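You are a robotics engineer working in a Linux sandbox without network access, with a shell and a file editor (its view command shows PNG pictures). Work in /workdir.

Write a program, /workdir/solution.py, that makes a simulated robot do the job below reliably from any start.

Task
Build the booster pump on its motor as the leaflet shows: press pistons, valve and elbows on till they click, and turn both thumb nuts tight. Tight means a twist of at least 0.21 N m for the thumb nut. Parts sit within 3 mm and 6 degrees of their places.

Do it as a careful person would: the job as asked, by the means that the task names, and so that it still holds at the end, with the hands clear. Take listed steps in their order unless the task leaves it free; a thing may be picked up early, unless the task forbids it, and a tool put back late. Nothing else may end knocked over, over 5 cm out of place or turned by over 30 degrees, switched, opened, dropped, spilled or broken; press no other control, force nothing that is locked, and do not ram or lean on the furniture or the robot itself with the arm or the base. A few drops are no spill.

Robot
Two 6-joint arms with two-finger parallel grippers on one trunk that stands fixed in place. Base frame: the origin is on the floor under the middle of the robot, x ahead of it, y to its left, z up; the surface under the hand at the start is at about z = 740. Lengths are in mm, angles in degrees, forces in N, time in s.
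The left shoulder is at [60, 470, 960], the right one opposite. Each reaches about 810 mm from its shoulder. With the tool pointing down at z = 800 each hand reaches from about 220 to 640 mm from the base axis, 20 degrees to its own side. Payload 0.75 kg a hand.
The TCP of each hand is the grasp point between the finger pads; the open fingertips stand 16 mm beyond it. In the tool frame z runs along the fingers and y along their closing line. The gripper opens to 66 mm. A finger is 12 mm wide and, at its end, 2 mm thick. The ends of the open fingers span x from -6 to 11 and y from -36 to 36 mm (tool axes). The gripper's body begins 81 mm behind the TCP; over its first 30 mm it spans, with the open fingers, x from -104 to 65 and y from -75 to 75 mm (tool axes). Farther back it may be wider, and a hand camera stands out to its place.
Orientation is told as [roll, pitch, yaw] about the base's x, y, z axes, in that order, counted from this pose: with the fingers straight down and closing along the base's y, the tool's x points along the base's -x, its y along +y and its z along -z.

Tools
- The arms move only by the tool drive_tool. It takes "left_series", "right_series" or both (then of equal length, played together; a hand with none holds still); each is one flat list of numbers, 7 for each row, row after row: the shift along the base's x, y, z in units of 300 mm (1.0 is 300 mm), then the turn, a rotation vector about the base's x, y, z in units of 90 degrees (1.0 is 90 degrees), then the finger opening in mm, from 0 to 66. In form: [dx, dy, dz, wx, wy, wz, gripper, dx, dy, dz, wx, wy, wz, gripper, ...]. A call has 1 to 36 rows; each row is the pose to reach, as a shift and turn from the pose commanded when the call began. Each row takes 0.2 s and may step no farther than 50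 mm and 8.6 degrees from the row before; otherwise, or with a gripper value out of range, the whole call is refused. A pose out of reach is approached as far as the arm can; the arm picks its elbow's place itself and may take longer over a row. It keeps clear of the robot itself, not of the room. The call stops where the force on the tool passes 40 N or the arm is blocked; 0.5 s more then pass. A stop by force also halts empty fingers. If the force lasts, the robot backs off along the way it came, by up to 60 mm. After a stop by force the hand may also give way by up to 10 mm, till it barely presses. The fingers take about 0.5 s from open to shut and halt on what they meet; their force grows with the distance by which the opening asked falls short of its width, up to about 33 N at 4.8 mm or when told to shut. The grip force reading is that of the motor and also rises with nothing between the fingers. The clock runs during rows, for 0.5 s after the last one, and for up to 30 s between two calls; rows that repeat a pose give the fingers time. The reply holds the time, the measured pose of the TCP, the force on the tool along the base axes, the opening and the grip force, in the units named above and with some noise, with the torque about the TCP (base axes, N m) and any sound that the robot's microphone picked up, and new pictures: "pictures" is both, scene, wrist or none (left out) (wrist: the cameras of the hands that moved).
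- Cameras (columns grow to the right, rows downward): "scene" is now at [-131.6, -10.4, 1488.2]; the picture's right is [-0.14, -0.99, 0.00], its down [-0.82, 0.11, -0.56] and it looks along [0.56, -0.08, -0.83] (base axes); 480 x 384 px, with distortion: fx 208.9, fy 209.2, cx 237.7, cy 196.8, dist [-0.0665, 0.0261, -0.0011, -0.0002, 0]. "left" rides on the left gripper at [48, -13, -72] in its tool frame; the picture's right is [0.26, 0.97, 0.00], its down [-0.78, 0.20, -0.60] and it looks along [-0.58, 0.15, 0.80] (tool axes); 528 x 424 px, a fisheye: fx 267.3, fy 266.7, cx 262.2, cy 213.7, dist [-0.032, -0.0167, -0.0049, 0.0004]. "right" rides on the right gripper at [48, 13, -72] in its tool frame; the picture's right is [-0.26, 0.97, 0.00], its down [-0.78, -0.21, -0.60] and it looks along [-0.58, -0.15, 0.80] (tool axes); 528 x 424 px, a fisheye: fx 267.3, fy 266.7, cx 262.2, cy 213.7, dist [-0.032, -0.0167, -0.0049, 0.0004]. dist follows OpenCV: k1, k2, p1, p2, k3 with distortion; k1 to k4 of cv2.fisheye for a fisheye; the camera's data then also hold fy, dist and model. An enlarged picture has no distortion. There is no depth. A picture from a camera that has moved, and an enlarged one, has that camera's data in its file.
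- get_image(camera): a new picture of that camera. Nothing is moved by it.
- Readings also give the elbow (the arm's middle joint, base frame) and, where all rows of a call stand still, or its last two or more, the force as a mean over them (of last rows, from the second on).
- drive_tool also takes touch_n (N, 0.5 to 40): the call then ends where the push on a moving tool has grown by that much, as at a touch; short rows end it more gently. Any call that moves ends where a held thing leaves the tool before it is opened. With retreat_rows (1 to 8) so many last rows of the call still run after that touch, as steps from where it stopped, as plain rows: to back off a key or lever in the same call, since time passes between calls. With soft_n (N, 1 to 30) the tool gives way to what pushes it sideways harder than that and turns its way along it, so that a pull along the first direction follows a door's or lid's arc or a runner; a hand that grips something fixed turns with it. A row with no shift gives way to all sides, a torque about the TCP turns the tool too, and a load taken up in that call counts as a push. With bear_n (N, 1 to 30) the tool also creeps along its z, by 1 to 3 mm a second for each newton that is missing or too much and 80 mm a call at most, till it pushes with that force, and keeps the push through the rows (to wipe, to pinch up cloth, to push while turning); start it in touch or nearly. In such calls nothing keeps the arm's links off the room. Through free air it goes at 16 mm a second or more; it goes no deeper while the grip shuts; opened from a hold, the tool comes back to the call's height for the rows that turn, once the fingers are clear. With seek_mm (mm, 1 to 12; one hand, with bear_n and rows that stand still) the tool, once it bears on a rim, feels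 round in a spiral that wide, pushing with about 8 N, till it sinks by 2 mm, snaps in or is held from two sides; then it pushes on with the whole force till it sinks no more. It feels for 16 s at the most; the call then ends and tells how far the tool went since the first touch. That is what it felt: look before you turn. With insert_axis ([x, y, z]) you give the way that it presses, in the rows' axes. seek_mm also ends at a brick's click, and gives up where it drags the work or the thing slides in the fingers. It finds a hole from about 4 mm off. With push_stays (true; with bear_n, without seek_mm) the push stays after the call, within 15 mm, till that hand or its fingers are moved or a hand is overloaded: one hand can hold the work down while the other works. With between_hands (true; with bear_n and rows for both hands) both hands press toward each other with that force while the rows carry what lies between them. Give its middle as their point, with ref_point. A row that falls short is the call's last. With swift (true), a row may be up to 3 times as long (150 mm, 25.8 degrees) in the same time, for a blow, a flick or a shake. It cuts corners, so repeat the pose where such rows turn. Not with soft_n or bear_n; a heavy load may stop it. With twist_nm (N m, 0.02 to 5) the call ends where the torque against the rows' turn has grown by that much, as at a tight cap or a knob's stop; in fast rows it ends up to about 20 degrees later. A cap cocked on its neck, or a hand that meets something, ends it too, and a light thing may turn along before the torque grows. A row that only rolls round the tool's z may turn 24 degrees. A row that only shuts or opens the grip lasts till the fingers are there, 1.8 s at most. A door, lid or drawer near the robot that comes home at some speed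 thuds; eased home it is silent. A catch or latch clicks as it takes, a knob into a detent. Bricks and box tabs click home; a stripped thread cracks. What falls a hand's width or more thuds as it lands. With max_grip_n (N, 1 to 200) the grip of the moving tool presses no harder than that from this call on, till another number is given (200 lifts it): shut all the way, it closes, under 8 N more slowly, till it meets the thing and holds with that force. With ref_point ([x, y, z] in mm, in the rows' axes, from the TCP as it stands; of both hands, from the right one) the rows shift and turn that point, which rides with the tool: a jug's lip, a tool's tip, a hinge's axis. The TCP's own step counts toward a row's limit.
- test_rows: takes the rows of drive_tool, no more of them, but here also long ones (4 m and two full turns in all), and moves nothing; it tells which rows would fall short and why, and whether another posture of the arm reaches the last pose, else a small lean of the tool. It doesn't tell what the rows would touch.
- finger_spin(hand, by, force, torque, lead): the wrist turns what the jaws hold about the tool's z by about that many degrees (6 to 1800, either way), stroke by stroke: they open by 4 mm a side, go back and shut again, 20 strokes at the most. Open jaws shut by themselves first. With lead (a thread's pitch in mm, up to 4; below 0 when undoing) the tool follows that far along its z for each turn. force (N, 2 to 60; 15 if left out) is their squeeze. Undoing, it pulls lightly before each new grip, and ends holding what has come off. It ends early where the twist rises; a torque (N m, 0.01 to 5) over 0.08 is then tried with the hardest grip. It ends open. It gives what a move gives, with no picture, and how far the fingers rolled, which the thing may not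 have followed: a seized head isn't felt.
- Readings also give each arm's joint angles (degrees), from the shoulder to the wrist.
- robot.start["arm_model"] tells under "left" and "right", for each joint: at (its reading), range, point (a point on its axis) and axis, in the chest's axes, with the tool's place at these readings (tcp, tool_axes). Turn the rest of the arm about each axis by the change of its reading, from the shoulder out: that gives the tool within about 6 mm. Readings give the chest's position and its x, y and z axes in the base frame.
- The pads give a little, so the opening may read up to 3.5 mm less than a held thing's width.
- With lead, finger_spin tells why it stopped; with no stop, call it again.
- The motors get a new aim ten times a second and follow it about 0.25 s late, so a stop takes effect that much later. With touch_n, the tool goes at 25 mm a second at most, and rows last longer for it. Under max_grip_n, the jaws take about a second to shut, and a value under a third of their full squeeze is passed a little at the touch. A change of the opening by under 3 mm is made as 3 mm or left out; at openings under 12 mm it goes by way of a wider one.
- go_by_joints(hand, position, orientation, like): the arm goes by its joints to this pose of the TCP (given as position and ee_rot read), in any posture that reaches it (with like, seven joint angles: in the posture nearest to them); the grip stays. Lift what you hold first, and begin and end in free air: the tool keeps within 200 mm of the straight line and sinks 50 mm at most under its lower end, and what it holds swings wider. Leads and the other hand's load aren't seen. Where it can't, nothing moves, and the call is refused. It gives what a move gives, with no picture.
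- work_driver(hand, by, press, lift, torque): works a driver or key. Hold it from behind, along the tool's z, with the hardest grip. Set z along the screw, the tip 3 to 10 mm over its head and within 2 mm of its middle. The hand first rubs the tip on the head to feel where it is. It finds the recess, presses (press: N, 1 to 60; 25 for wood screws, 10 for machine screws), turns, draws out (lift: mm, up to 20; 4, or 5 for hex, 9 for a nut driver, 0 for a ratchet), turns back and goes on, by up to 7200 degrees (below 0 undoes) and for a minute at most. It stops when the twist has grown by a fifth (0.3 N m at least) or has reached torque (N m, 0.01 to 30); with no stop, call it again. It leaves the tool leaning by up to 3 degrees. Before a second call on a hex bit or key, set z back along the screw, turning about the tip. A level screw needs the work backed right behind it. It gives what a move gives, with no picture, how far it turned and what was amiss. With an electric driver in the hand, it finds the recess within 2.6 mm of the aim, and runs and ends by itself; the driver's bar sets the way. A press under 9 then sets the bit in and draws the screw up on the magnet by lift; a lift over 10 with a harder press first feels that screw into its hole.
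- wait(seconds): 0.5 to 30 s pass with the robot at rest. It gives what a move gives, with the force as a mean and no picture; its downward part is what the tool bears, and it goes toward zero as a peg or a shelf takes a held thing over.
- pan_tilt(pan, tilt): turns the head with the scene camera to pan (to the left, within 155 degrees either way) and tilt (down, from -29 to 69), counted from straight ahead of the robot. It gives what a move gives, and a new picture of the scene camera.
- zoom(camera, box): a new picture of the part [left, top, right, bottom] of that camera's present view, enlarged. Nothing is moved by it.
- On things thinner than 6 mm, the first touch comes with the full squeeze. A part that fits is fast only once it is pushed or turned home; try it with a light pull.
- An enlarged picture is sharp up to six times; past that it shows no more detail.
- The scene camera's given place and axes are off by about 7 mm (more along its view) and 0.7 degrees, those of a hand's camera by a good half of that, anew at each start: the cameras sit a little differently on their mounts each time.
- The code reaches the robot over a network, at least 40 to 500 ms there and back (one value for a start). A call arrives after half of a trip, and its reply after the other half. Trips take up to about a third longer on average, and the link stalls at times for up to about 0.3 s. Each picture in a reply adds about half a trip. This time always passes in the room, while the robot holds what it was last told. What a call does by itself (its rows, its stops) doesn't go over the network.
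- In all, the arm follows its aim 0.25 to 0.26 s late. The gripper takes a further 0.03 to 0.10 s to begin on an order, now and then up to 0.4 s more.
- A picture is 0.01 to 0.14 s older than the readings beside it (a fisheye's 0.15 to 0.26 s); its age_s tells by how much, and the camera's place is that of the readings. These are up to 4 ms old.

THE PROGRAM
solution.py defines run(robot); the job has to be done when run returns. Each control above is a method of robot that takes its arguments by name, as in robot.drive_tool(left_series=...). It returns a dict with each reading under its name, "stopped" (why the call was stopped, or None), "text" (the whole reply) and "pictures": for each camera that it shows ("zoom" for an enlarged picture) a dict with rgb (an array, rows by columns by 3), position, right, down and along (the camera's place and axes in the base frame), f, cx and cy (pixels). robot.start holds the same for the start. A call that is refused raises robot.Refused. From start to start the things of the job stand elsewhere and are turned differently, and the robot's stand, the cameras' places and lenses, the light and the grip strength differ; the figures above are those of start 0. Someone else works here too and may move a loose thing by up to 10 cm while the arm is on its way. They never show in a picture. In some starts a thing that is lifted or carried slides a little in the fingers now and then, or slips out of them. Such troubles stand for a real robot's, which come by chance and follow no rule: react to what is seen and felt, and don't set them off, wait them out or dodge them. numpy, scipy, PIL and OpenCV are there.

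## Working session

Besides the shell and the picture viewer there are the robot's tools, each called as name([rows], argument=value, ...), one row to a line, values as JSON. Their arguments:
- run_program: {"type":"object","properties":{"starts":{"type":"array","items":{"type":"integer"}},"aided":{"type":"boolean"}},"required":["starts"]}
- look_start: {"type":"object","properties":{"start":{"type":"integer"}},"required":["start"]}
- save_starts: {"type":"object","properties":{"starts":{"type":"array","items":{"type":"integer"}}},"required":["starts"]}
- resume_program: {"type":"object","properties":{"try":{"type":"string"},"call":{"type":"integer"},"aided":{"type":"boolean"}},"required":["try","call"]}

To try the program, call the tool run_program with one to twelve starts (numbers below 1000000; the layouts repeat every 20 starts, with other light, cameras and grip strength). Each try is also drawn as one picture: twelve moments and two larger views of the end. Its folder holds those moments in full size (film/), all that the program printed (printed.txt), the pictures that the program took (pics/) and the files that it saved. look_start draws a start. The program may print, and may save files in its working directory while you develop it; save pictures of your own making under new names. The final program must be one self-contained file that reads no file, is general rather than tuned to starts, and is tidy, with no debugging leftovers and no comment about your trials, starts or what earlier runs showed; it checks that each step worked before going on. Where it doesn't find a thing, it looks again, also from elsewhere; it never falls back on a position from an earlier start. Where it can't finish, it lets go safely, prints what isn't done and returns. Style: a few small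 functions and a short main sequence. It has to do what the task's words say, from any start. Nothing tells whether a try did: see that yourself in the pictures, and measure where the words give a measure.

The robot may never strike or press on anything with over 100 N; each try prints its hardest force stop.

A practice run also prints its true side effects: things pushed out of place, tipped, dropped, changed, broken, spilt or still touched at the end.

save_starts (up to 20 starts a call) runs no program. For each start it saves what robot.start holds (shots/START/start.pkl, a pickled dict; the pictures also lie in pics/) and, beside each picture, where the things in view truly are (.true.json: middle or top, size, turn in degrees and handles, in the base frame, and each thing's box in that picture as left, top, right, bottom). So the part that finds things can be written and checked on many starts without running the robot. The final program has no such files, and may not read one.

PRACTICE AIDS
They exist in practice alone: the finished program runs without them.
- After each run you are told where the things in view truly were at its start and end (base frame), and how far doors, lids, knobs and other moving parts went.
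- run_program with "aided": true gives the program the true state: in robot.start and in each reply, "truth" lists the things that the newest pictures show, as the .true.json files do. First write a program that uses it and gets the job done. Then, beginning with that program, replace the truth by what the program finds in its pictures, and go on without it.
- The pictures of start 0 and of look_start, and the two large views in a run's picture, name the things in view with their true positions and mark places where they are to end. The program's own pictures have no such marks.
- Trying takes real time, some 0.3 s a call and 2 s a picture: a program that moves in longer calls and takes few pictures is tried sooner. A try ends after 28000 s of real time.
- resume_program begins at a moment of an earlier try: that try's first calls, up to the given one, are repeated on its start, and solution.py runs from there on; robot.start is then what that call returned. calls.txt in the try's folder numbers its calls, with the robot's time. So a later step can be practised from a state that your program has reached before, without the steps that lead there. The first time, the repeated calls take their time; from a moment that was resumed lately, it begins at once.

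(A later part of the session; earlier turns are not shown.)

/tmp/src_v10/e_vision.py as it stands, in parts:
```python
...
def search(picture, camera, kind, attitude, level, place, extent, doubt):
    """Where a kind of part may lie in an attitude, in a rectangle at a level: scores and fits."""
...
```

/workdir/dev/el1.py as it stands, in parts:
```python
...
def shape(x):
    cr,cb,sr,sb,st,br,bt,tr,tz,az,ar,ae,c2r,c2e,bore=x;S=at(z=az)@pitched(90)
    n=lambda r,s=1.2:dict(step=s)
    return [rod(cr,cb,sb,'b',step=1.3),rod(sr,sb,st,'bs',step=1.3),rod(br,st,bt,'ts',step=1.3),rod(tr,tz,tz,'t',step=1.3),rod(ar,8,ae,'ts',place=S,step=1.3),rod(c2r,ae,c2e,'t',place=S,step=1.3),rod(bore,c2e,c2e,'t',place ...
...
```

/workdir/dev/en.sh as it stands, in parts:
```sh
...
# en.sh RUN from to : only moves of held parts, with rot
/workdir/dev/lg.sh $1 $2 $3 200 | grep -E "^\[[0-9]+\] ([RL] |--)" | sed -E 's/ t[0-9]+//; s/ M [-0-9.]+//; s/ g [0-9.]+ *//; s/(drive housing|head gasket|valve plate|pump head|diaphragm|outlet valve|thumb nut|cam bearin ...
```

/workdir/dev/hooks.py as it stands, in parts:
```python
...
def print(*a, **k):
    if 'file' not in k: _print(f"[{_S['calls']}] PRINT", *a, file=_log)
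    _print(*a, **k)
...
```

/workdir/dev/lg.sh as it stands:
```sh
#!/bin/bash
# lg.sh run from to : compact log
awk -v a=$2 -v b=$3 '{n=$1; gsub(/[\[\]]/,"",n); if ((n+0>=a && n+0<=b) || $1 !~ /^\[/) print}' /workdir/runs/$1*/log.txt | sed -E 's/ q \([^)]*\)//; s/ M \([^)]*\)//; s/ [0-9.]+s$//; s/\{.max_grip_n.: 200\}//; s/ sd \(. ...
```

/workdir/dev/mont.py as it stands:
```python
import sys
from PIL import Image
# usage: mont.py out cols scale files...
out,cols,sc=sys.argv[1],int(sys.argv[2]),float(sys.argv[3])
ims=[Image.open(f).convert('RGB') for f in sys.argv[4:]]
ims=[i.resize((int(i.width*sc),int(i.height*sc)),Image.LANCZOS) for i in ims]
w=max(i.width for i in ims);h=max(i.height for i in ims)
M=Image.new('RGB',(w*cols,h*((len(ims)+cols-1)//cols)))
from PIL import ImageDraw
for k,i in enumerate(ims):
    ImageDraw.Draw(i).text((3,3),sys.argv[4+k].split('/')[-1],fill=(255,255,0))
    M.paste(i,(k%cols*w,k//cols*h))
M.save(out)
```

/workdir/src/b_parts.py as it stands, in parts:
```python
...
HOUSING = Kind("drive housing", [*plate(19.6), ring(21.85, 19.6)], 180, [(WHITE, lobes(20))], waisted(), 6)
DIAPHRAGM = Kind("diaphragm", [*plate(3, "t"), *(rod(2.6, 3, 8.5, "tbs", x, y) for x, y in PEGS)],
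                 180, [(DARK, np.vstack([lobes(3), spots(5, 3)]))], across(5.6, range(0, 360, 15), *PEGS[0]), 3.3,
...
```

```bash
cd /workdir; awk '/==== step 3 /{p=1} p' runs/044_start147/log.txt | head -150 | sed -E 's/ q \([^)]*\)//; s/ t[0-9]+ n[0-9]+//; s/ sd \(.*//; s/ M [-0-9.]+//; s/to \([-0-9.]+ [-0-9.]+ ([-0-9.]+)\)/z\1/; s/diaphragm/dia/; s/ +/ /g' | cut -c1-120
```

```text
[169] ==== step 3 dia t248
[169] plan left dia w5.6 lean 20 heading -105 world lean 20 1s
[169] -- pick
[170] L Fingers z944.9 err (-0.1 -0.2 1.3) rot (-0.3 -0.0 0.1) F (0.9 -1.2 -2.0) g 59.8 
[171] L Fingers z809.4 err (0.2 1.9 11.2) rot (-0.1 -0.7 -0.4) F (2.2 -1.2 -0.8) g 18.5 
[172] fit p172 left dia ok sh 0.71 me 0.69 n 293 d (1.3 1.3 1.1 -0.1 0.1 0.4)
[173] L Fingers z774.2 err (-0.1 1.5 1.1) rot (0.4 -0.6 0.1) F (0.9 0.6 1.9) g 18.5 
[174] fit p174 left dia ok sh 0.58 me 0.57 n 230 d (0.2 0.5 0.4 -0.0 0.0 -0.1)
[174] fit p174 left Fingers ok sh 0.89 me 0.89 n 169 d (-0.1 -0.1 -0.1 -0.0 0.0 -0.0)
[175] L Fingers z768.3 err (-2.7 1.3 -0.2) rot (0.5 -0.1 0.2) F (-1.7 1.0 0.8) g 18.5 
[176] L Fingers z768.3 err (0.3 -0.3 0.5) rot (0.2 -0.6 0.2) F (-2.7 0.9 2.0) g 18.5 
[177] L Fingers z758.0 err (-0.6 -0.1 0.1) rot (0.2 -0.1 -0.2) F (-1.4 1.5 1.6) g 18.5 
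[178] L tips (376.1 225.1 758.1) F (-2.8 0.9 2.1) g 4.7 {'max_grip_n': 200}
[179] L dia z797.1 err (-0.1 0.2 -4.7) rot (-0.1 0.5 0.4) F (0.8 -0.6 -2.3) g 4.7 
[179] -- bring_over
[180] fit p180 left dia ok sh 0.57 me 0.56 n 151 d (-0.8 -0.9 -1.4 3.0 -1.3 -0.8)
[181] L dia z809.7 err (-0.5 -0.9 0.9) rot (-0.2 0.2 -0.3) F (-0.3 0.2 -3.2) g 4.7 
[183] L dia z950.9 err (-1.0 -6.8 1.2) rot (-1.7 -0.9 -1.3) F (-3.0 3.2 -1.0) g 4.7 
[184] fit p184 right motor ok sh 0.75 me 0.75 n 415 d (-0.0 -0.3 -0.3 -0.0 0.0 -0.1)
[185] L dia z950.9 err (0.3 -0.4 1.6) rot (-0.4 -0.1 0.3) F (-3.5 4.7 -0.5) g 4.7 
[185] -- line_up
[186] L dia z939.9 err (1.3 -0.7 0.6) rot (-0.3 -0.3 0.2) F (0.1 0.9 -0.1) g 4.7 
[186] -- measure
[188] fit p187 left dia ok sh 0.71 me 0.71 n 151 d (-0.2 -0.2 0.4 -2.1 0.7 -0.4)
[188] fit p187 left motor ok sh 0.79 me 0.79 n 419 d (-0.2 0.0 0.0 -0.2 0.0 0.1)
[188] fit p188 right dia ok sh 0.68 me 0.66 n 231 d (0.2 0.1 0.2 -0.7 0.3 0.5)
[188] fit p188 right motor ok sh 0.81 me 0.81 n 186 d (-0.1 0.0 -0.0 0.0 0.0 0.0)
[189] L dia z931.9 err (-1.9 -0.0 -0.7) rot (0.2 0.4 -0.4) F (-3.5 4.7 -1.3) g 4.7 
[189] -- measure
[191] fit p190 left dia ok sh 0.68 me 0.67 n 151 d (0.0 0.0 0.0 -0.0 -0.0 -0.1)
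[191] fit p190 left motor ok sh 0.75 me 0.74 n 364 d (-0.3 -0.3 0.3 0.0 0.0 0.0)
[191] fit p191 right dia ok sh 0.67 me 0.66 n 229 d (0.3 -0.0 0.3 -0.0 0.1 0.1)
[191] fit p191 right motor ok sh 0.83 me 0.82 n 189 d (-0.3 0.1 -0.0 0.0 0.0 0.0)
[191] -- enter
[192] L dia z927.2 err (-0.7 -0.7 1.1) rot (0.2 0.4 -0.2) F (-3.5 3.4 0.0) g 4.7 
[193] L dia z926.9 err (1.8 0.5 2.1) rot (0.4 -0.0 0.1) F (-2.1 2.4 -1.0) g 4.7 
[194] L dia z926.9 err (-1.2 -1.0 0.2) rot (0.1 0.7 -0.3) F (-1.9 3.7 -0.3) g 4.7 
[195] L dia z926.8 err (0.0 0.5 -1.8) rot (0.6 0.6 0.1) F (-2.9 1.9 0.2) g 4.7 
[196] L dia z922.5 err (0.2 0.4 2.1) rot (0.5 0.6 0.2) F (-4.7 3.7 1.0) g 4.7 
[197] L dia z922.1 err (0.2 -0.1 2.0) rot (0.6 0.5 0.1) F (-7.4 8.2 3.2) g 4.7 
[198] L dia z922.4 err (0.3 -0.2 1.8) rot (0.5 0.4 0.1) F (-5.3 4.8 5.7) g 4.7 
[199] L dia z924.1 err (0.3 -0.3 -0.0) rot (0.5 0.4 0.1) F (-5.0 4.8 5.6) g 4.7 
[200] L dia z924.1 err (0.2 -0.4 0.0) rot (0.6 0.5 0.1) F (-4.9 4.2 4.7) g 4.7 
[200] -- press
[200] GUIDED False dia (-0.3 -0.3 -0.8 0.6 -0.4 0.1)
[201] L tips (463.1 28.1 931.1) F (-1.7 1.2 0.2) g 4.7 
[201] -- line_up
[202] L dia z939.9 err (-0.0 1.6 -12.3) rot (1.1 0.6 0.3) F (-0.5 0.1 -2.3) g 4.7 
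[203] L dia z939.9 err (0.0 1.1 -2.4) rot (0.5 0.1 0.0) F (2.1 -2.4 -1.0) g 4.7 
[203] -- measure
[205] fit p204 left dia ok sh 0.72 me 0.71 n 154 d (-0.6 0.7 0.5 -1.9 0.4 1.0)
[205] fit p204 left motor ok sh 0.72 me 0.70 n 385 d (0.5 -1.1 0.5 -0.1 0.1 0.1)
[205] fit p205 right dia ok sh 0.70 me 0.66 n 232 d (1.2 -0.4 -0.1 0.6 0.5 -0.9)
[205] fit p205 right motor BAD sh 0.57 me 0.49 n 187 d (-0.5 1.7 0.2 0.0 -0.0 -0.3)
[206] L dia z931.9 err (0.5 -0.2 12.2) rot (-0.8 -0.9 0.3) F (-3.9 4.6 -1.5) g 4.7 
[207] L dia z931.9 err (0.0 -1.3 1.4) rot (-0.6 -0.2 0.2) F (-0.2 0.9 1.2) g 4.7 
[207] -- measure
[209] fit p208 left dia ok sh 0.59 me 0.59 n 153 d (-0.2 0.0 -0.0 -0.0 -0.1 -0.0)
[209] fit p208 left motor ok sh 0.77 me 0.73 n 376 d (-0.8 1.1 0.0 0.1 -0.0 0.1)
[209] fit p209 right dia BAD sh 0.32 me 0.28 n 239 d (-0.8 0.3 -0.9 0.0 0.0 -0.0)
[209] fit p209 right motor ok sh 0.69 me 0.62 n 197 d (-0.9 1.6 0.3 0.1 -0.1 0.0)
[209] -- enter
[210] L dia z928.4 err (-0.1 1.1 0.2) rot (0.5 -0.1 -0.2) F (-1.0 1.3 0.6) g 4.7 
[211] L dia z926.9 err (-0.1 1.0 -2.2) rot (0.6 0.3 0.1) F (-3.1 2.7 0.5) g 4.7 
[212] L dia z922.3 err (0.8 0.3 2.0) rot (0.4 0.2 0.0) F (-3.4 3.4 1.5) g 4.7 
[213] L dia z921.7 err (1.1 -0.4 2.7) rot (0.2 0.2 0.1) F (-1.4 1.5 4.6) g 4.7 
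[214] L dia z923.0 err (1.1 -0.4 1.4) rot (0.2 0.2 0.1) F (-1.4 2.6 5.7) g 4.7 
[215] L dia z923.8 err (-0.6 0.3 -1.4) rot (0.5 0.7 0.0) F (-2.8 2.4 1.8) g 4.7 
[216] L dia z919.9 err (-0.5 -0.6 0.2) rot (0.6 0.6 -0.3) F (0.1 -0.7 5.7) g 4.5 
[217] L dia z919.4 err (-0.5 -0.6 0.5) rot (0.6 0.6 -0.3) F (-1.5 1.3 5.0) g 4.5 
[218] L dia z918.9 err (-0.5 -0.8 0.7) rot (0.5 0.5 -0.3) F (-0.5 -0.5 9.6) g 4.5 
[218] -- press
[218] -- measure
[220] fit p219 left dia ok sh 0.58 me 0.56 n 143 d (0.5 0.3 0.2 -4.5 -3.8 -2.2)
[220] fit p219 left motor ok sh 0.75 me 0.75 n 354 d (0.4 -0.1 0.0 -0.1 -0.0 0.1)
[220] fit p220 right dia ok sh 0.54 me 0.52 n 224 d (0.2 -0.5 -0.3 -0.8 -0.8 0.5)
[220] fit p220 right motor ok sh 0.85 me 0.84 n 165 d (-0.3 -0.2 -0.3 -0.0 0.1 -0.1)
[220] GUIDED False dia (0.0 -0.8 -5.0 -4.7 -4.9 -2.1)
[221] L tips (463.1 26.7 927.2) F (-0.4 0.5 0.3) g 4.7 
[221] -- line_up
[222] L dia z939.9 err (-1.6 -0.4 -1.4) rot (0.4 0.1 0.2) F (-4.7 5.0 -1.1) g 4.7 
[222] -- measure
[224] fit p223 left dia ok sh 0.63 me 0.62 n 145 d (0.1 0.9 0.3 -0.4 -1.8 0.3)
[224] fit p223 left motor ok sh 0.75 me 0.75 n 359 d (-0.5 -0.0 0.4 -0.0 0.0 0.3)
[224] fit p224 right dia ok sh 0.71 me 0.70 n 233 d (0.5 -0.4 0.3 0.4 -0.2 0.2)
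[224] fit p224 right motor ok sh 0.83 me 0.80 n 190 d (-0.3 0.5 -0.1 -0.0 0.0 -0.3)
[225] L dia z931.9 err (0.5 0.3 -7.2) rot (0.1 0.1 0.5) F (4.6 -4.9 2.2) g 4.5 
[226] L dia z931.9 err (-0.4 0.7 -4.5) rot (0.0 0.5 0.1) F (1.0 -0.5 -2.6) g 4.5 
[227] L dia z931.9 err (1.4 -1.7 2.7) rot (-0.9 -0.4 -0.3) F (4.8 -5.5 1.4) g 4.5 
[227] -- measure
[229] fit p228 left dia BAD sh 0.46 me 0.45 n 144 d (0.1 0.1 -0.1 -0.1 0.1 0.1)
[229] fit p228 left motor ok sh 0.65 me 0.64 n 370 d (0.4 -0.0 -0.7 0.0 -0.0 -0.1)
[229] fit p229 right dia BAD sh 0.51 me 0.48 n 240 d (0.6 -0.7 -0.5 0.2 0.1 -0.0)
[229] fit p229 right motor ok sh 0.81 me 0.81 n 197 d (0.0 0.1 -0.2 -0.1 0.0 -0.1)
[230] fit p230 left dia ok sh 0.70 me 0.69 n 148 d (-0.0 -0.2 0.3 -0.9 1.4 0.5)
[230] -- enter
[231] L dia z932.6 err (-1.0 2.2 -0.2) rot (-1.6 -0.7 0.3) F (-0.1 -0.7 -1.1) g 4.5 
[232] L dia z928.1 err (1.6 0.2 5.0) rot (-2.3 -1.4 -0.2) F (1.3 -1.6 0.8) g 4.5 
[233] L dia z930.2 err (-1.2 0.9 1.4) rot (-1.8 -0.8 -0.1) F (-2.9 3.8 -1.0) g 4.5 
[234] L dia z927.4 err (-0.6 0.0 0.9) rot (-1.9 -0.7 -0.1) F (-2.2 3.2 0.0) g 4.5 
[235] L dia z925.8 err (0.4 -1.0 0.8) rot (-2.0 -0.8 -0.2) F (-1.5 2.4 0.0) g 4.5 
[236] L dia z926.4 err (0.6 -0.8 -0.2) rot (-1.9 -0.9 -0.3) F (-1.0 1.7 1.4) g 4.5 
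[237] L dia z925.8 err (0.6 -0.8 0.3) rot (-1.8 -0.8 -0.2) F (0.3 -0.1 1.4) g 4.5 
[238] L dia z925.8 err (-1.8 1.9 -0.6) rot (-1.1 -0.2 0.2) F (-4.3 4.0 -0.3) g 4.5 
[239] L dia z925.0 err (1.0 -0.8 1.0) rot (-1.7 -0.9 0.3) F (-1.3 1.8 0.6) g 4.5 
[240] L dia z925.6 err (0.3 -0.1 -0.6) rot (-1.5 -1.0 -0.3) F (-1.8 1.1 1.3) g 4.5 
[241] L dia z922.6 err (0.3 0.0 2.4) rot (-1.4 -0.9 -0.1) F (0.7 -2.7 7.5) g 4.5 
[242] L dia z926.0 err (-0.5 0.6 -1.1) rot (-1.2 -0.6 0.2) F (1.3 -2.4 1.3) g 4.7 
[243] L dia z922.4 err (1.1 -0.9 2.7) rot (-1.7 -1.1 0.3) F (-2.1 3.8 2.3) g 4.7 
[244] L dia z924.8 err (0.6 -0.6 0.2) rot (-1.4 -1.0 -0.0) F (-0.3 0.2 4.0) g 4.7 
[245] L dia z924.7 err (0.5 -0.6 0.3) rot (-1.4 -1.0 -0.0) F (2.2 -2.6 4.9) g 4.5 
[246] L dia z924.7 err (-1.3 -0.1 -2.0) rot (-1.2 -0.7 -0.2) F (1.4 -1.8 5.4) g 4.7 
[246] -- press
[246] GUIDED False dia (0.0 -0.0 -2.2 -1.0 1.0 -0.2)
[247] L tips (463.3 28.1 931.0) F (-2.7 3.9 -1.2) g 4.7 
[247] -- line_up
[248] L dia z939.9 err (1.7 -0.4 0.2) rot (0.1 -0.1 0.6) F (-4.3 4.7 -1.8) g 4.7 
[248] -- measure
[250] fit p249 left dia BAD sh 0.35 me 0.34 n 145 d (0.3 -0.6 0.3 -0.3 2.1 -0.2)
[250] fit p249 left motor ok sh 0.70 me 0.69 n 375 d (-0.2 0.2 1.0 0.0 0.0 -0.1)
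[250] fit p250 right dia BAD sh 0.22 me 0.20 n 234 d (1.0 -0.5 0.2 0.1 -0.9 -2.8)
[250] fit p250 right motor ok sh 0.75 me 0.75 n 186 d (-0.0 -0.0 0.1 -0.0 0.0 0.1)
[251] fit p251 left dia BAD sh 0.47 me 0.46 n 136 d (1.3 -0.5 1.1 -3.8 0.5 -1.2)
[252] fit p252 left dia ok sh 0.85 me 0.83 n 137 d (1.2 -1.2 4.0 -19.3 -0.9 -1.6)
[253] L dia z931.9 err (-22.4 19.5 -18.3) rot (0.9 0.8 0.5) F (-1.3 2.0 -0.1) g 4.7 
[254] L dia z931.9 err (-0.9 0.2 9.9) rot (-5.7 -5.8 0.7) F (-1.6 0.7 0.4) g 4.7 
[255] L dia z931.9 err (0.8 0.4 -1.5) rot (-5.0 -5.5 1.0) F (-1.2 0.6 0.3) g 4.7 
[256] L dia z931.9 err (-1.8 2.3 -9.5) rot (-4.3 -4.6 0.6) F (2.8 -2.8 2.0) g 4.7 
[257] L dia z931.9 err (0.5 -1.3 6.0) rot (-6.1 -5.9 0.3) F (-0.9 0.9 -1.3) g 4.7 
[257] -- measure
[259] fit p258 left dia BAD sh 0.12 me 0.11 n 136 d (0.1 -0.1 -0.0 0.0 0.1 -0.0)
[259] fit p258 left motor ok sh 0.69 me 0.65 n 289 d (1.2 -1.5 1.1 0.1 0.1 -0.0)
[259] fit p259 right dia BAD sh 0.33 me 0.30 n 239 d (1.2 -0.5 0.3 -3.9 0.3 -0.2)
[259] fit p259 right motor ok sh 0.74 me 0.74 n 175 d (-0.0 -0.1 -0.0 -0.0 0.0 -0.0)
[260] fit p260 left dia ok sh 0.58 me 0.56 n 121 d (1.4 0.2 1.2 -3.0 1.2 -1.4)
[260] -- enter
[261] STOPPED stopped in row 1 (left hand): the held thing left the tool; the commanded pose is now the measured one
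[261] TEXT stopped in row 1 (left hand): the held thing left the tool; the commanded pose is now the measured one
[261] PRINT Trouble: the dia slipped out of the fingers.
[261] -- stand_back
[261] -- let_go
[262] L dia z934.9 err (-2.9 0.9 -11.7) rot (-6.3 -6.8 0.3) F (-1.1 1.1 0.2) g 10.1 {'max_grip_n': 200}
[263] L Fingers z962.1 err (-10.5 13.1 -27.8) rot (3.6 2.9 0.2) F (1.1 -0.9 -1.5) g 10.1 
[264] L Fingers z944.9 err (-4.3 3.8 -9.6) rot (1.0 1.0 0.2) F (0.7 -0.4 -1.5) g 10.1 
[265] L Fingers z944.9 err (-7.1 6.7 -4.8) rot (1.6 1.8 -0.2) F (-0.3 -0.4 0.0) g 10.1 
[266] L Fingers z990.0 err (2.8 -2.5 7.7) rot (-0.6 0.7 -0.7) F (3.4 -0.6 0.0) g 65.9 
[267] R Fingers z990.0 err (-0.4 -1.2 3.2) rot (-0.2 -0.1 -0.5) F (1.7 0.1 0.5) g 66.1 
[268] L Fingers z1027.7 err (0.5 1.2 -3.3) rot (-0.1 -0.1 -0.3) F (0.3 0.5 1.7) g 65.9 
[269] fit p269 left motor BAD sh 0.68 me 0.67 n 477 d (-0.1 0.6 0.4 0.0 -0.1 0.1)
[270] fit p270 left motor ok sh 0.69 me 0.68 n 477 d (-0.3 0.7 0.6 -0.0 -0.1 0.1)
```

```bash
cd /workdir; r=runs/044_start147; python3 dev/mont.py /tmp/m.jpg 4 0.62 $r/fit_0180.jpg $r/fit_0190.jpg $r/fit_0191.jpg $r/fit_0208.jpg $r/fit_0209.jpg $r/fit_0219.jpg $r/fit_0220.jpg $r/fit_0250.jpg $r/fit_0259.jpg $r/fit_0270.jpg runs/044_start156/fit_0468.jpg runs/044_start156/fit_0475.jpg; for s in 144 150 152 157; do echo == $s; n=$(grep -E "PRINT" runs/044_start$s/log.txt | sed -E 's/^\[([0-9]+)\].*/\1/'); for k in $n; do bash dev/lg.sh 044_start$s $((k-4)) $k 150 | grep -v "\]       " | sed -E 's/ t[0-9]+//; s/ +/ /g' | tail -8; echo; done; done
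```

```text
== 144
[122] L Fingers to (420.2 317.5 809.6) err (-2.7 4.2 0.6) rot (3.8 1.3 -0.5) F (-3.5 0.6 1.6) M 0.01 g 66.0 
[123] fit p123 left drive housing ok sh 0.98 me 0.98 n 253 d (-1.2 0.1 -0.4 -0.0 -0.1 -0.3)
[124] L Fingers to (419.1 317.7 778.3) err (1.4 0.4 1.0) rot (-0.1 -0.3 -0.0) F (0.6 0.4 1.7) M -0.03 g 66.0 
[125] fit p125 left drive housing BAD sh 0.07 me 0.07 n 253 d (-0.0 -0.1 -0.0 -0.0 -0.0 0.0)
[125] PRINT Trouble: the drive housing is not where it was.
[125] -- stand_back
[125] -- let_go

[196] L Fingers to (433.2 223.3 759.0) err (-2.1 0.9 -1.1) rot (0.2 0.3 0.3) F (-4.2 1.7 3.1) M -0.04 g 18.0 
[197] L Fingers to (433.2 223.3 758.0) err (0.8 -0.5 -0.2) rot (0.2 -0.3 0.3) F (-2.5 1.9 4.7) M -0.06 g 18.3 
[198] L tips (434.7 222.6 757.9) F (-2.7 1.6 3.3) M 0.02 g 4.8 
[199] L diaphragm to (424.1 215.2 796.9) err (-0.2 -0.8 -6.4) rot (-0.3 0.1 -0.2) F (1.0 -0.2 -2.4) M 0.08 g 4.8 
[199] -- bring_over
[200] fit p200 left diaphragm ok sh 0.75 me 0.74 n 143 d (0.7 -1.9 0.6 -3.0 -0.8 1.2)
[200] PRINT Trouble: the diaphragm sits too far askew in the fingers.
[200] -- stand_back

== 150
[572] L Fingers to (463.3 193.8 749.6) err (0.8 -1.9 1.6) rot (-0.4 -0.4 -0.3) F (0.5 -1.3 0.8) M -0.02 g 18.5 
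[573] L Fingers to (463.3 193.8 748.6) err (-0.6 -0.6 0.8) rot (-0.3 -0.1 0.0) F (0.3 -0.5 1.6) M 0.04 g 18.5 
[574] L tips (462.7 194.1 749.3) F (-0.6 0.8 3.0) M -0.06 g 4.9 
[575] L head gasket to (452.5 171.2 797.1) err (-2.1 3.3 -9.1) rot (0.9 0.9 -0.1) F (-0.1 0.0 -2.0) M -0.03 g 4.9 
[575] -- bring_over
[576] fit p576 left head gasket ok sh 0.75 me 0.72 n 140 d (-0.5 1.3 2.1 5.1 1.1 -0.2)
[576] PRINT Trouble: the head gasket sits too far askew in the fingers.
[576] -- stand_back

== 152
[142] R Fingers to (416.5 79.4 868.7) err (-1.9 -4.4 -10.1) rot (-0.7 0.6 -0.1) F (-4.1 -5.5 0.7) M 0.0 g 65.9 
[143] R Fingers to (416.5 79.4 804.8) err (-0.4 2.5 4.6) rot (0.2 -0.0 0.4) F (0.8 1.0 1.5) M 0.03 g 65.9 
[144] fit p144 right drive housing ok sh 0.92 me 0.92 n 249 d (-1.9 -0.3 -1.0 0.0 -0.0 -0.6)
[145] R Fingers to (414.9 79.0 773.3) err (0.0 -1.5 -1.8) rot (0.2 -0.0 -0.1) F (0.6 -1.2 0.3) M -0.03 g 65.9 
[146] fit p146 right drive housing BAD sh 0.14 me 0.14 n 250 d (-0.1 -0.0 -0.0 0.0 -0.0 0.0)
[146] PRINT Trouble: the drive housing is not where it was.
[146] -- stand_back
[146] -- let_go

== 157
[886] R Fingers to (469.4 -467.2 804.0) err (3.7 1.0 9.0) rot (-0.1 1.8 -0.2) F (4.8 0.7 -1.5) M 0.01 g 37.0 
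[887] fit p887 right thumb nut ok sh 0.98 me 0.97 n 132 d (0.9 0.4 -0.2 0.1 0.0 0.8)
[888] R Fingers to (470.1 -466.9 770.7) err (-0.9 1.3 5.5) rot (0.4 -0.3 -0.1) F (1.3 0.4 2.4) M -0.05 g 37.0 
[889] fit p889 right thumb nut BAD sh 0.00 me -0.00 n 134 d (0.0 0.0 0.0 0.0 -0.0 0.0)
[889] PRINT Trouble: the thumb nut is not where it was.
[889] -- stand_back
[889] -- let_go
```

View /tmp/m.jpg

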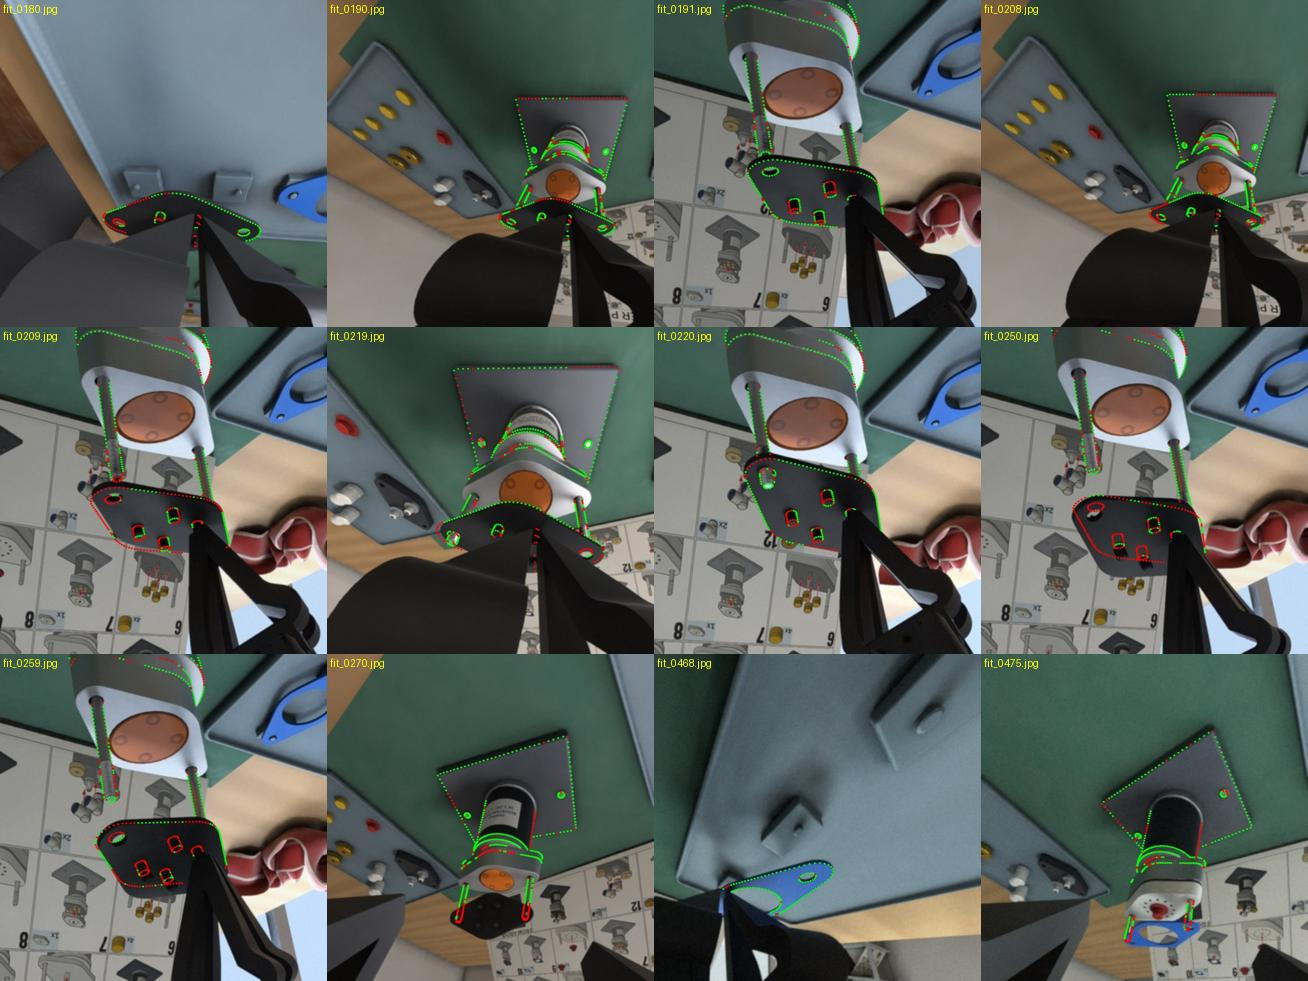

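```bash
cd /workdir; cat > /tmp/s4.py <<'E'
import re,glob,numpy as np,sys
for st in sys.argv[1].split(','):
  print('step',st)
  for f in sorted(glob.glob('/workdir/runs/04[0134]_*/log.txt')):
    L=open(f).read().split('\n'); on=False; out=[]; nxt=False; last=None
    for l in L:
        if f'==== step {st} ' in l: on=True
        elif '==== ' in l: on=False
        if not on: continue
        m=re.search(r'plan (\w)\w+ .* w[\d.]+ lean (\d+) heading (-?\d+)',l)
        if m: out.append(f"{m[1]}{m[2]}h{m[3]}"+('v' if 'via' in l else ''))
        m=re.search(r' g ([\d.]+) ',l)
        if m: g=m[1]
        if '-- bring_over' in l or '-- put_down' in l: nxt=True
        m=re.search(r'fit p\d+ \w+ +(diaphragm|head gasket|drive housing|valve plate|pump head) +(ok |BAD) sh ([\d.]+).* d \(([-\d. ]+)\)',l)
        if m and nxt: v=np.array(m[4].split(),float); out.append(f"g{g} t{np.hypot(*v[3:5]):.0f}"); nxt=False
        m=re.search(r'GUIDED (\w+) .*\(([-\d. ]+)\)',l)
        if m: v=np.array(m[2].split(),float); out.append(f"{m[1][0]}{v[2]:.1f}/t{np.hypot(*v[3:5]):.0f}")
        if 'PRINT' in l and 'seen' not in l: out.append('!'+l.split()[-4]+l.split()[-3][:5])
        if '-- push_home' in l: out.append('push')
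    if out: print(' ',f.split('/')[3][2:].replace('_start','/'),' '.join(out)[:170])
E
python3 /tmp/s4.py 3,10; python3 /tmp/s4.py 2,8,11 | grep -E "step|F-|F[0-9]|!|push"
```

```text
step 3
  0/63 g4.6 t1 T-8.9/t2
  0/66 g4.8 t1 T-6.5/t0
  0/72 g4.8 t0 T-10.3/t1
  0/79 g4.8 t0 T-7.2/t0
  1/81 l10h165 !outof l15h-45 g4.4 t1
  1/86 l45h15 g4.6 t1 T-8.9/t1
  1/93 r35h60 !outof l35h120 !notbetwe l35h-45 !notwhere r40h75 g4.6 t1
  1/95 l45h90 g4.3 t1 T-5.3/t1
  3/121 l10h165 g4.8 t2 T-7.5/t5
  3/125 l30h75 g4.6 t0 T-5.7/t1
  3/131 l10h120 g4.8 t1 T-5.6/t1
  3/135 l40h105 g4.6 t3 T-6.8/t0
  3/138 r30h-105 g4.7 t0 T-6.4/t1
  4/144 l35h-120 g4.8 t3 !askewin g66.0 t1 l35h-120 g4.8 t0 T-7.8/t1
  4/145 l30h-105 g4.9 t1 T-12.5/t1
  4/147 l20h-105 g4.7 t3 F-0.8/t1 F-5.0/t7 F-2.2/t1 !outof !atstep
  4/150 l25h90 g4.5 t1 F-0.8/t1 F-0.8/t0 T-12.5/t5
  4/152 l45h-75 g4.8 t0 F-0.4/t0 T-11.1/t1
  4/156 l35h60 g4.8 t0 T-8.0/t1
  4/157 r35h60 g4.6 t0 T-7.0/t1
  4/159 r30h75 g4.7 t1 T-8.3/t1
step 10
  0/63 g5.3 t1 T-11.2/t1
  0/66 g4.1 t1 !outof !notwhere !notwhere !notwhere !step10
  0/72 g6.0 t1 g5.5 t6 T-8.1/t1
  0/79 g5.8 t1 g4.4 t0 T-6.0/t1
  1/81 l10h180 !outof l10h7 g5.0 t1
  1/86 l45h21 g4.6 t3 !outof l40h-14 g5.8 t3 !askewin g65.5 t0 l40h-14 g3.9 t0 !askewin g3.9 t0 l40h-14 g4.1 t1 T-6.6/t2
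  1/93 l35h-21 !rightarm !rightarm !rightarm !rightarm !rightarm !rightarm l35h-21 !rightarm !rightarm !rightarm !rightarm !rightarm !rightarm l35h-21 !rightarm !rightarm !right
  1/95 l15h173v g5.5 t1 r30h-173 g4.7 t7 !outof
  3/121 l20h-173 g5.7 t1 T-6.1/t1
  3/125 l35h14 g5.3 t1 T-7.1/t0
  3/131 l15h173 g5.6 t1 T-5.5/t1
  3/135 l15h-14v g5.2 t2 r30h14 g4.6 t1 T-4.8/t3
  3/138 l25h159 g5.9 t0 T-6.5/t1
  4/144 l30h14 g5.4 t0 T-7.5/t1
  4/145 l35h14 g5.8 t0 T-7.4/t1
  4/150 l25h166 g4.9 t5 !askewin g66.1 t1 r25h-159 g4.3 t1 T-5.9/t1
  4/152 l0h-14v g5.2 t1 r25h14 g4.4 t0 T-7.9/t1
  4/156 l35h14 g4.5 t2 !outof !step10
  4/157 l10h-14v g5.0 t2 r10h-14 g4.6 t0 T-6.3/t1
  4/159 l5h-14v g5.0 t1 r10h14 g4.7 t1 T-4.9/t2
step 2
  0/79 g55.3 t0 !notwhere g53.7 t6 T-3.4/t1
  1/81 l15h7 !outof l15h7 g54.8 t0
  1/93 l40h159 !outof l40h-14 g53.5 t0
  4/144 l35h-159 !notwhere l35h-159 g54.6 t1 T-9.1/t0
  4/152 l0h180v g55.1 t1 r25h0 !notwhere l5h-173v g54.8 t0 r20h0 g55.1 t0 T-8.0/t1
  4/156 l40h-166 g53.5 t0 F0.0/t1 T-5.9/t2
step 8
  1/81 l10h173 !outof l15h180 g55.0 t0
  1/93 l45h-7 !rightarm !rightarm !rightarm !rightarm !rightarm !rightarm l45h-7 !rightarm !rightarm !rightarm !rightarm !rightarm !rightarm l45h-7 !rightarm !rightarm !rightarm
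step 11
  1/81 r30h-159 !outof r35h-159 g54.7 t1 !notreach g65.8 t0 !notreach g54.7 t0 !notreach g54.7 t0 !notreach g54.7 t0 !notreach g54.5 t0 !notreach g54.5 t0 !notreach g54.5 t0 !no
  1/86 r15h-14v g53.4 t0 l45h-159 !notwhere l40h-159 g54.7 t1 T-5.6/t1
  1/93 r10h-7 !rightarm !rightarm !rightarm !rightarm !rightarm !rightarm r10h-7 !rightarm !rightarm !rightarm !rightarm !rightarm !rightarm r10h-7 !rightarm !rightarm !rightarm
  1/95 r30h7 g54.6 t0 T-5.6/t1 push push push push !doesnot !rightarm push push push
```

```bash
cd /workdir; r=runs/044_start147; python3 - <<'E'
import cv2,numpy as np
def crop(f,b,s):
    im=cv2.imread(f)[b[1]:b[3],b[0]:b[2]]; im=(255*(im/255.)**.6).astype(np.uint8); return cv2.resize(im,(int(s),int(s*im.shape[0]/im.shape[1])),interpolation=cv2.INTER_CUBIC)
r='runs/044_start147/'
a=[crop(r+'fit_0191.jpg',(130,220,400,400),640),crop(r+'fit_0190.jpg',(260,250,500,410),640),crop(r+'fit_0270.jpg',(170,340,380,480),640),crop('runs/044_start156/fit_0475.jpg',(180,350,390,490),640)]
a=[cv2.resize(x,(640,427)) for x in a]
cv2.imwrite('/tmp/m.jpg',np.vstack([np.hstack(a[:2]),np.hstack(a[2:])]))
E
cat dev/j1.py; grep -n "def is_upright" -A3 src/a_geometry.py; grep -n "class Prism" -A42 src/a_geometry.py; grep -n "^def pitched" -A3 src/a_geometry.py;  grep -n "^def leaning" -A4 src/a_geometry.py
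```

```text
from lib import *
def load(run):
    f=open(glob.glob(f'/workdir/runs/{run}*/replies.pkl')[0],'rb');L=[]
    while 1:
        try: L.append(pickle.load(f))
        except EOFError: return L
def rp(o,s): return pose(Rotation.from_euler('xyz',o[s+'_ee_rot'],degrees=True).as_matrix(),o[s+'_position'])@DOWN
def series(run,side):
    L=load(run);lk=Linkage([60,470 if side=='left' else -470,960]);out=[]
    C=rp(L[0][2],side);C[:3,:3]=DOWN[:3,:3]
    for i,(n,kw,o) in enumerate(L):
        if side+'_position' not in o: continue
        rows=kw.get(side+'_series');path=[]
        if rows:
            for r in np.reshape(rows,(-1,7)):
                path.append(pose(Rotation.from_rotvec(r[3:6]*90,degrees=True).as_matrix()@C[:3,:3],C[:3,3]+r[:3]*300))
            C=path[-1]
        q=lk.inverse(rp(o,side));J=lk.jacobian(q);R=lk.forward(q)[:3,:3]
        tau=np.degrees((R@J[:3]).T@o[side+'_ft_force'])/1000+(R@J[3:]).T@o[side+'_torque']
        out.append(dict(i=i,t=o['clock'],q=q,c=lk.inverse(C),n=len(path),tau=tau,name=n))
    return out
if __name__=='__main__':
    S=series('009',sys.argv[1])
    for a,b in zip(S,S[1:]):
        if int(sys.argv[2])<=b['i']<=int(sys.argv[3]):
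            print(b['i'],f"{b['t']-a['t']:.1f} n{b['n']}",' | '.join(f"{b['c'][j]-a['c'][j]:5.2f} {b['q'][j]-a['q'][j]:5.2f} {b['c'][j]-b['q'][j]:5.2f} {b['tau'][j]:5.1f}" for j in (0,1,2,4)))
def zoompic(L,i):
    p=L[i][2]['pictures']['zoom'];return Picture(cv2.imdecode(p['rgb'],1),p['f'],p['cx'],p['cy'])
class _UU(pickle.Unpickler):
    def find_class(s,m,n): return globals()[n] if n in globals() and m not in('numpy','collections') and not m.startswith('numpy') else super().find_class(m,n)
    def persistent_load(s,i):
        if i=='robot': return None
        if i[0]=='C': return globals()[i[1:]]
        k=next(k for k in KINDS if k.name==i[1:]);return k if i[0]=='K' else k.solids
def loadfits(run):
    f=open(glob.glob(f'/workdir/runs/{run}*/fits.pkl')[0],'rb');L=[]
    while 1:
        try: L.append(_UU(f).load())
        except EOFError: return L
def state(run,i): return _UU(open(glob.glob(f'/workdir/runs/{run}*/state_{i}.pkl')[0],'rb')).load()[0]
77:def is_upright(T):
78-    return tilt_of(T) < 40
79-
80-
139:class Prism(Solid):
140-    """An outline drawn out from one height to another.
141-
142-    shown names the edges to look for: t for the top rim, b for the bottom rim, s for the sides.
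143-    """
144-
145-    def __init__(self, outline, low, high, shown="tbs", place=np.eye(4), step=2.0):
146-        self.outline, self.shown, self.place, sides = outline, shown, place, compass(10)
147-        self.heights = low + (high - low) * (lambda n: (np.arange(n) + .5) / n)(max(2, round((high - low) / step)))
148-        rim, along = self.along_rim(step)
149-        levels = [z for letter, z in (("t", high), ("b", low)) if letter in shown]
150-        if levels:
151-            self.points = moved(place, np.vstack([np.c_[rim, np.full(len(rim), z)] for z in levels]))
152-            self.tangents = np.tile(np.c_[along, np.zeros(len(rim))], (len(levels), 1)) @ place[:3, :3].T
153-        levels = np.linspace(low, high, 2 + int((high - low) / 6))
154-        self.skin = moved(place, np.vstack([np.c_[rim, np.full(len(rim), z)] for z in levels]))
155-        if high > low:
156-            walls = np.c_[sides, np.zeros(len(sides)), -(self.outline @ sides.T).max(0)]
157-            self.planes = np.vstack([walls, [0, 0, 1, -high], [0, 0, -1, low]]) @ inv(place)
158-
159-    def along_rim(self, step):
160-        loop = np.vstack([self.outline, self.outline[:1]])
161-        length = np.r_[0, np.cumsum(norm(np.diff(loop, axis=0), axis=1))]
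162-        count = max(8, round(length[-1] / step))
163-        stations = (np.arange(count) + .5) * length[-1] / count
164-        before, rim, after = (np.stack([np.interp((stations + d) % length[-1], length, c) for c in loop.T], 1)
165-                              for d in (-.2, 0, .2))
166-        return rim, (after - before) / norm(after - before, axis=1)[:, None]
167-
168-    def edges(self, eye):
169-        if "s" not in self.shown:
170-            return self.points, self.tangents
171-        rays = self.outline - moved(inv(self.place), eye)[:2]
172-        ahead = rays.mean(0)
173-        bearing = np.arctan2(rays @ [-ahead[1], ahead[0]], rays @ ahead)
174-        sides = [[*self.outline[i], z] for i in (bearing.argmin(), bearing.argmax()) for z in self.heights]
175-        return (np.vstack([self.points, moved(self.place, sides)]),
176-                np.vstack([self.tangents, np.tile(self.place[:3, 2], (len(sides), 1))]))
177-
178-
179-class Screen(Solid):
180-    """A solid at a pose, which only hides what is behind it."""
181-
35:def pitched(angle):
36-    c, s = np.cos(np.radians(angle)), np.sin(np.radians(angle))
37-    return np.array([[c, 0, s, 0], [0, 1, 0, 0], [-s, 0, c, 0], [0, 0, 0, 1.0]])
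38-
```

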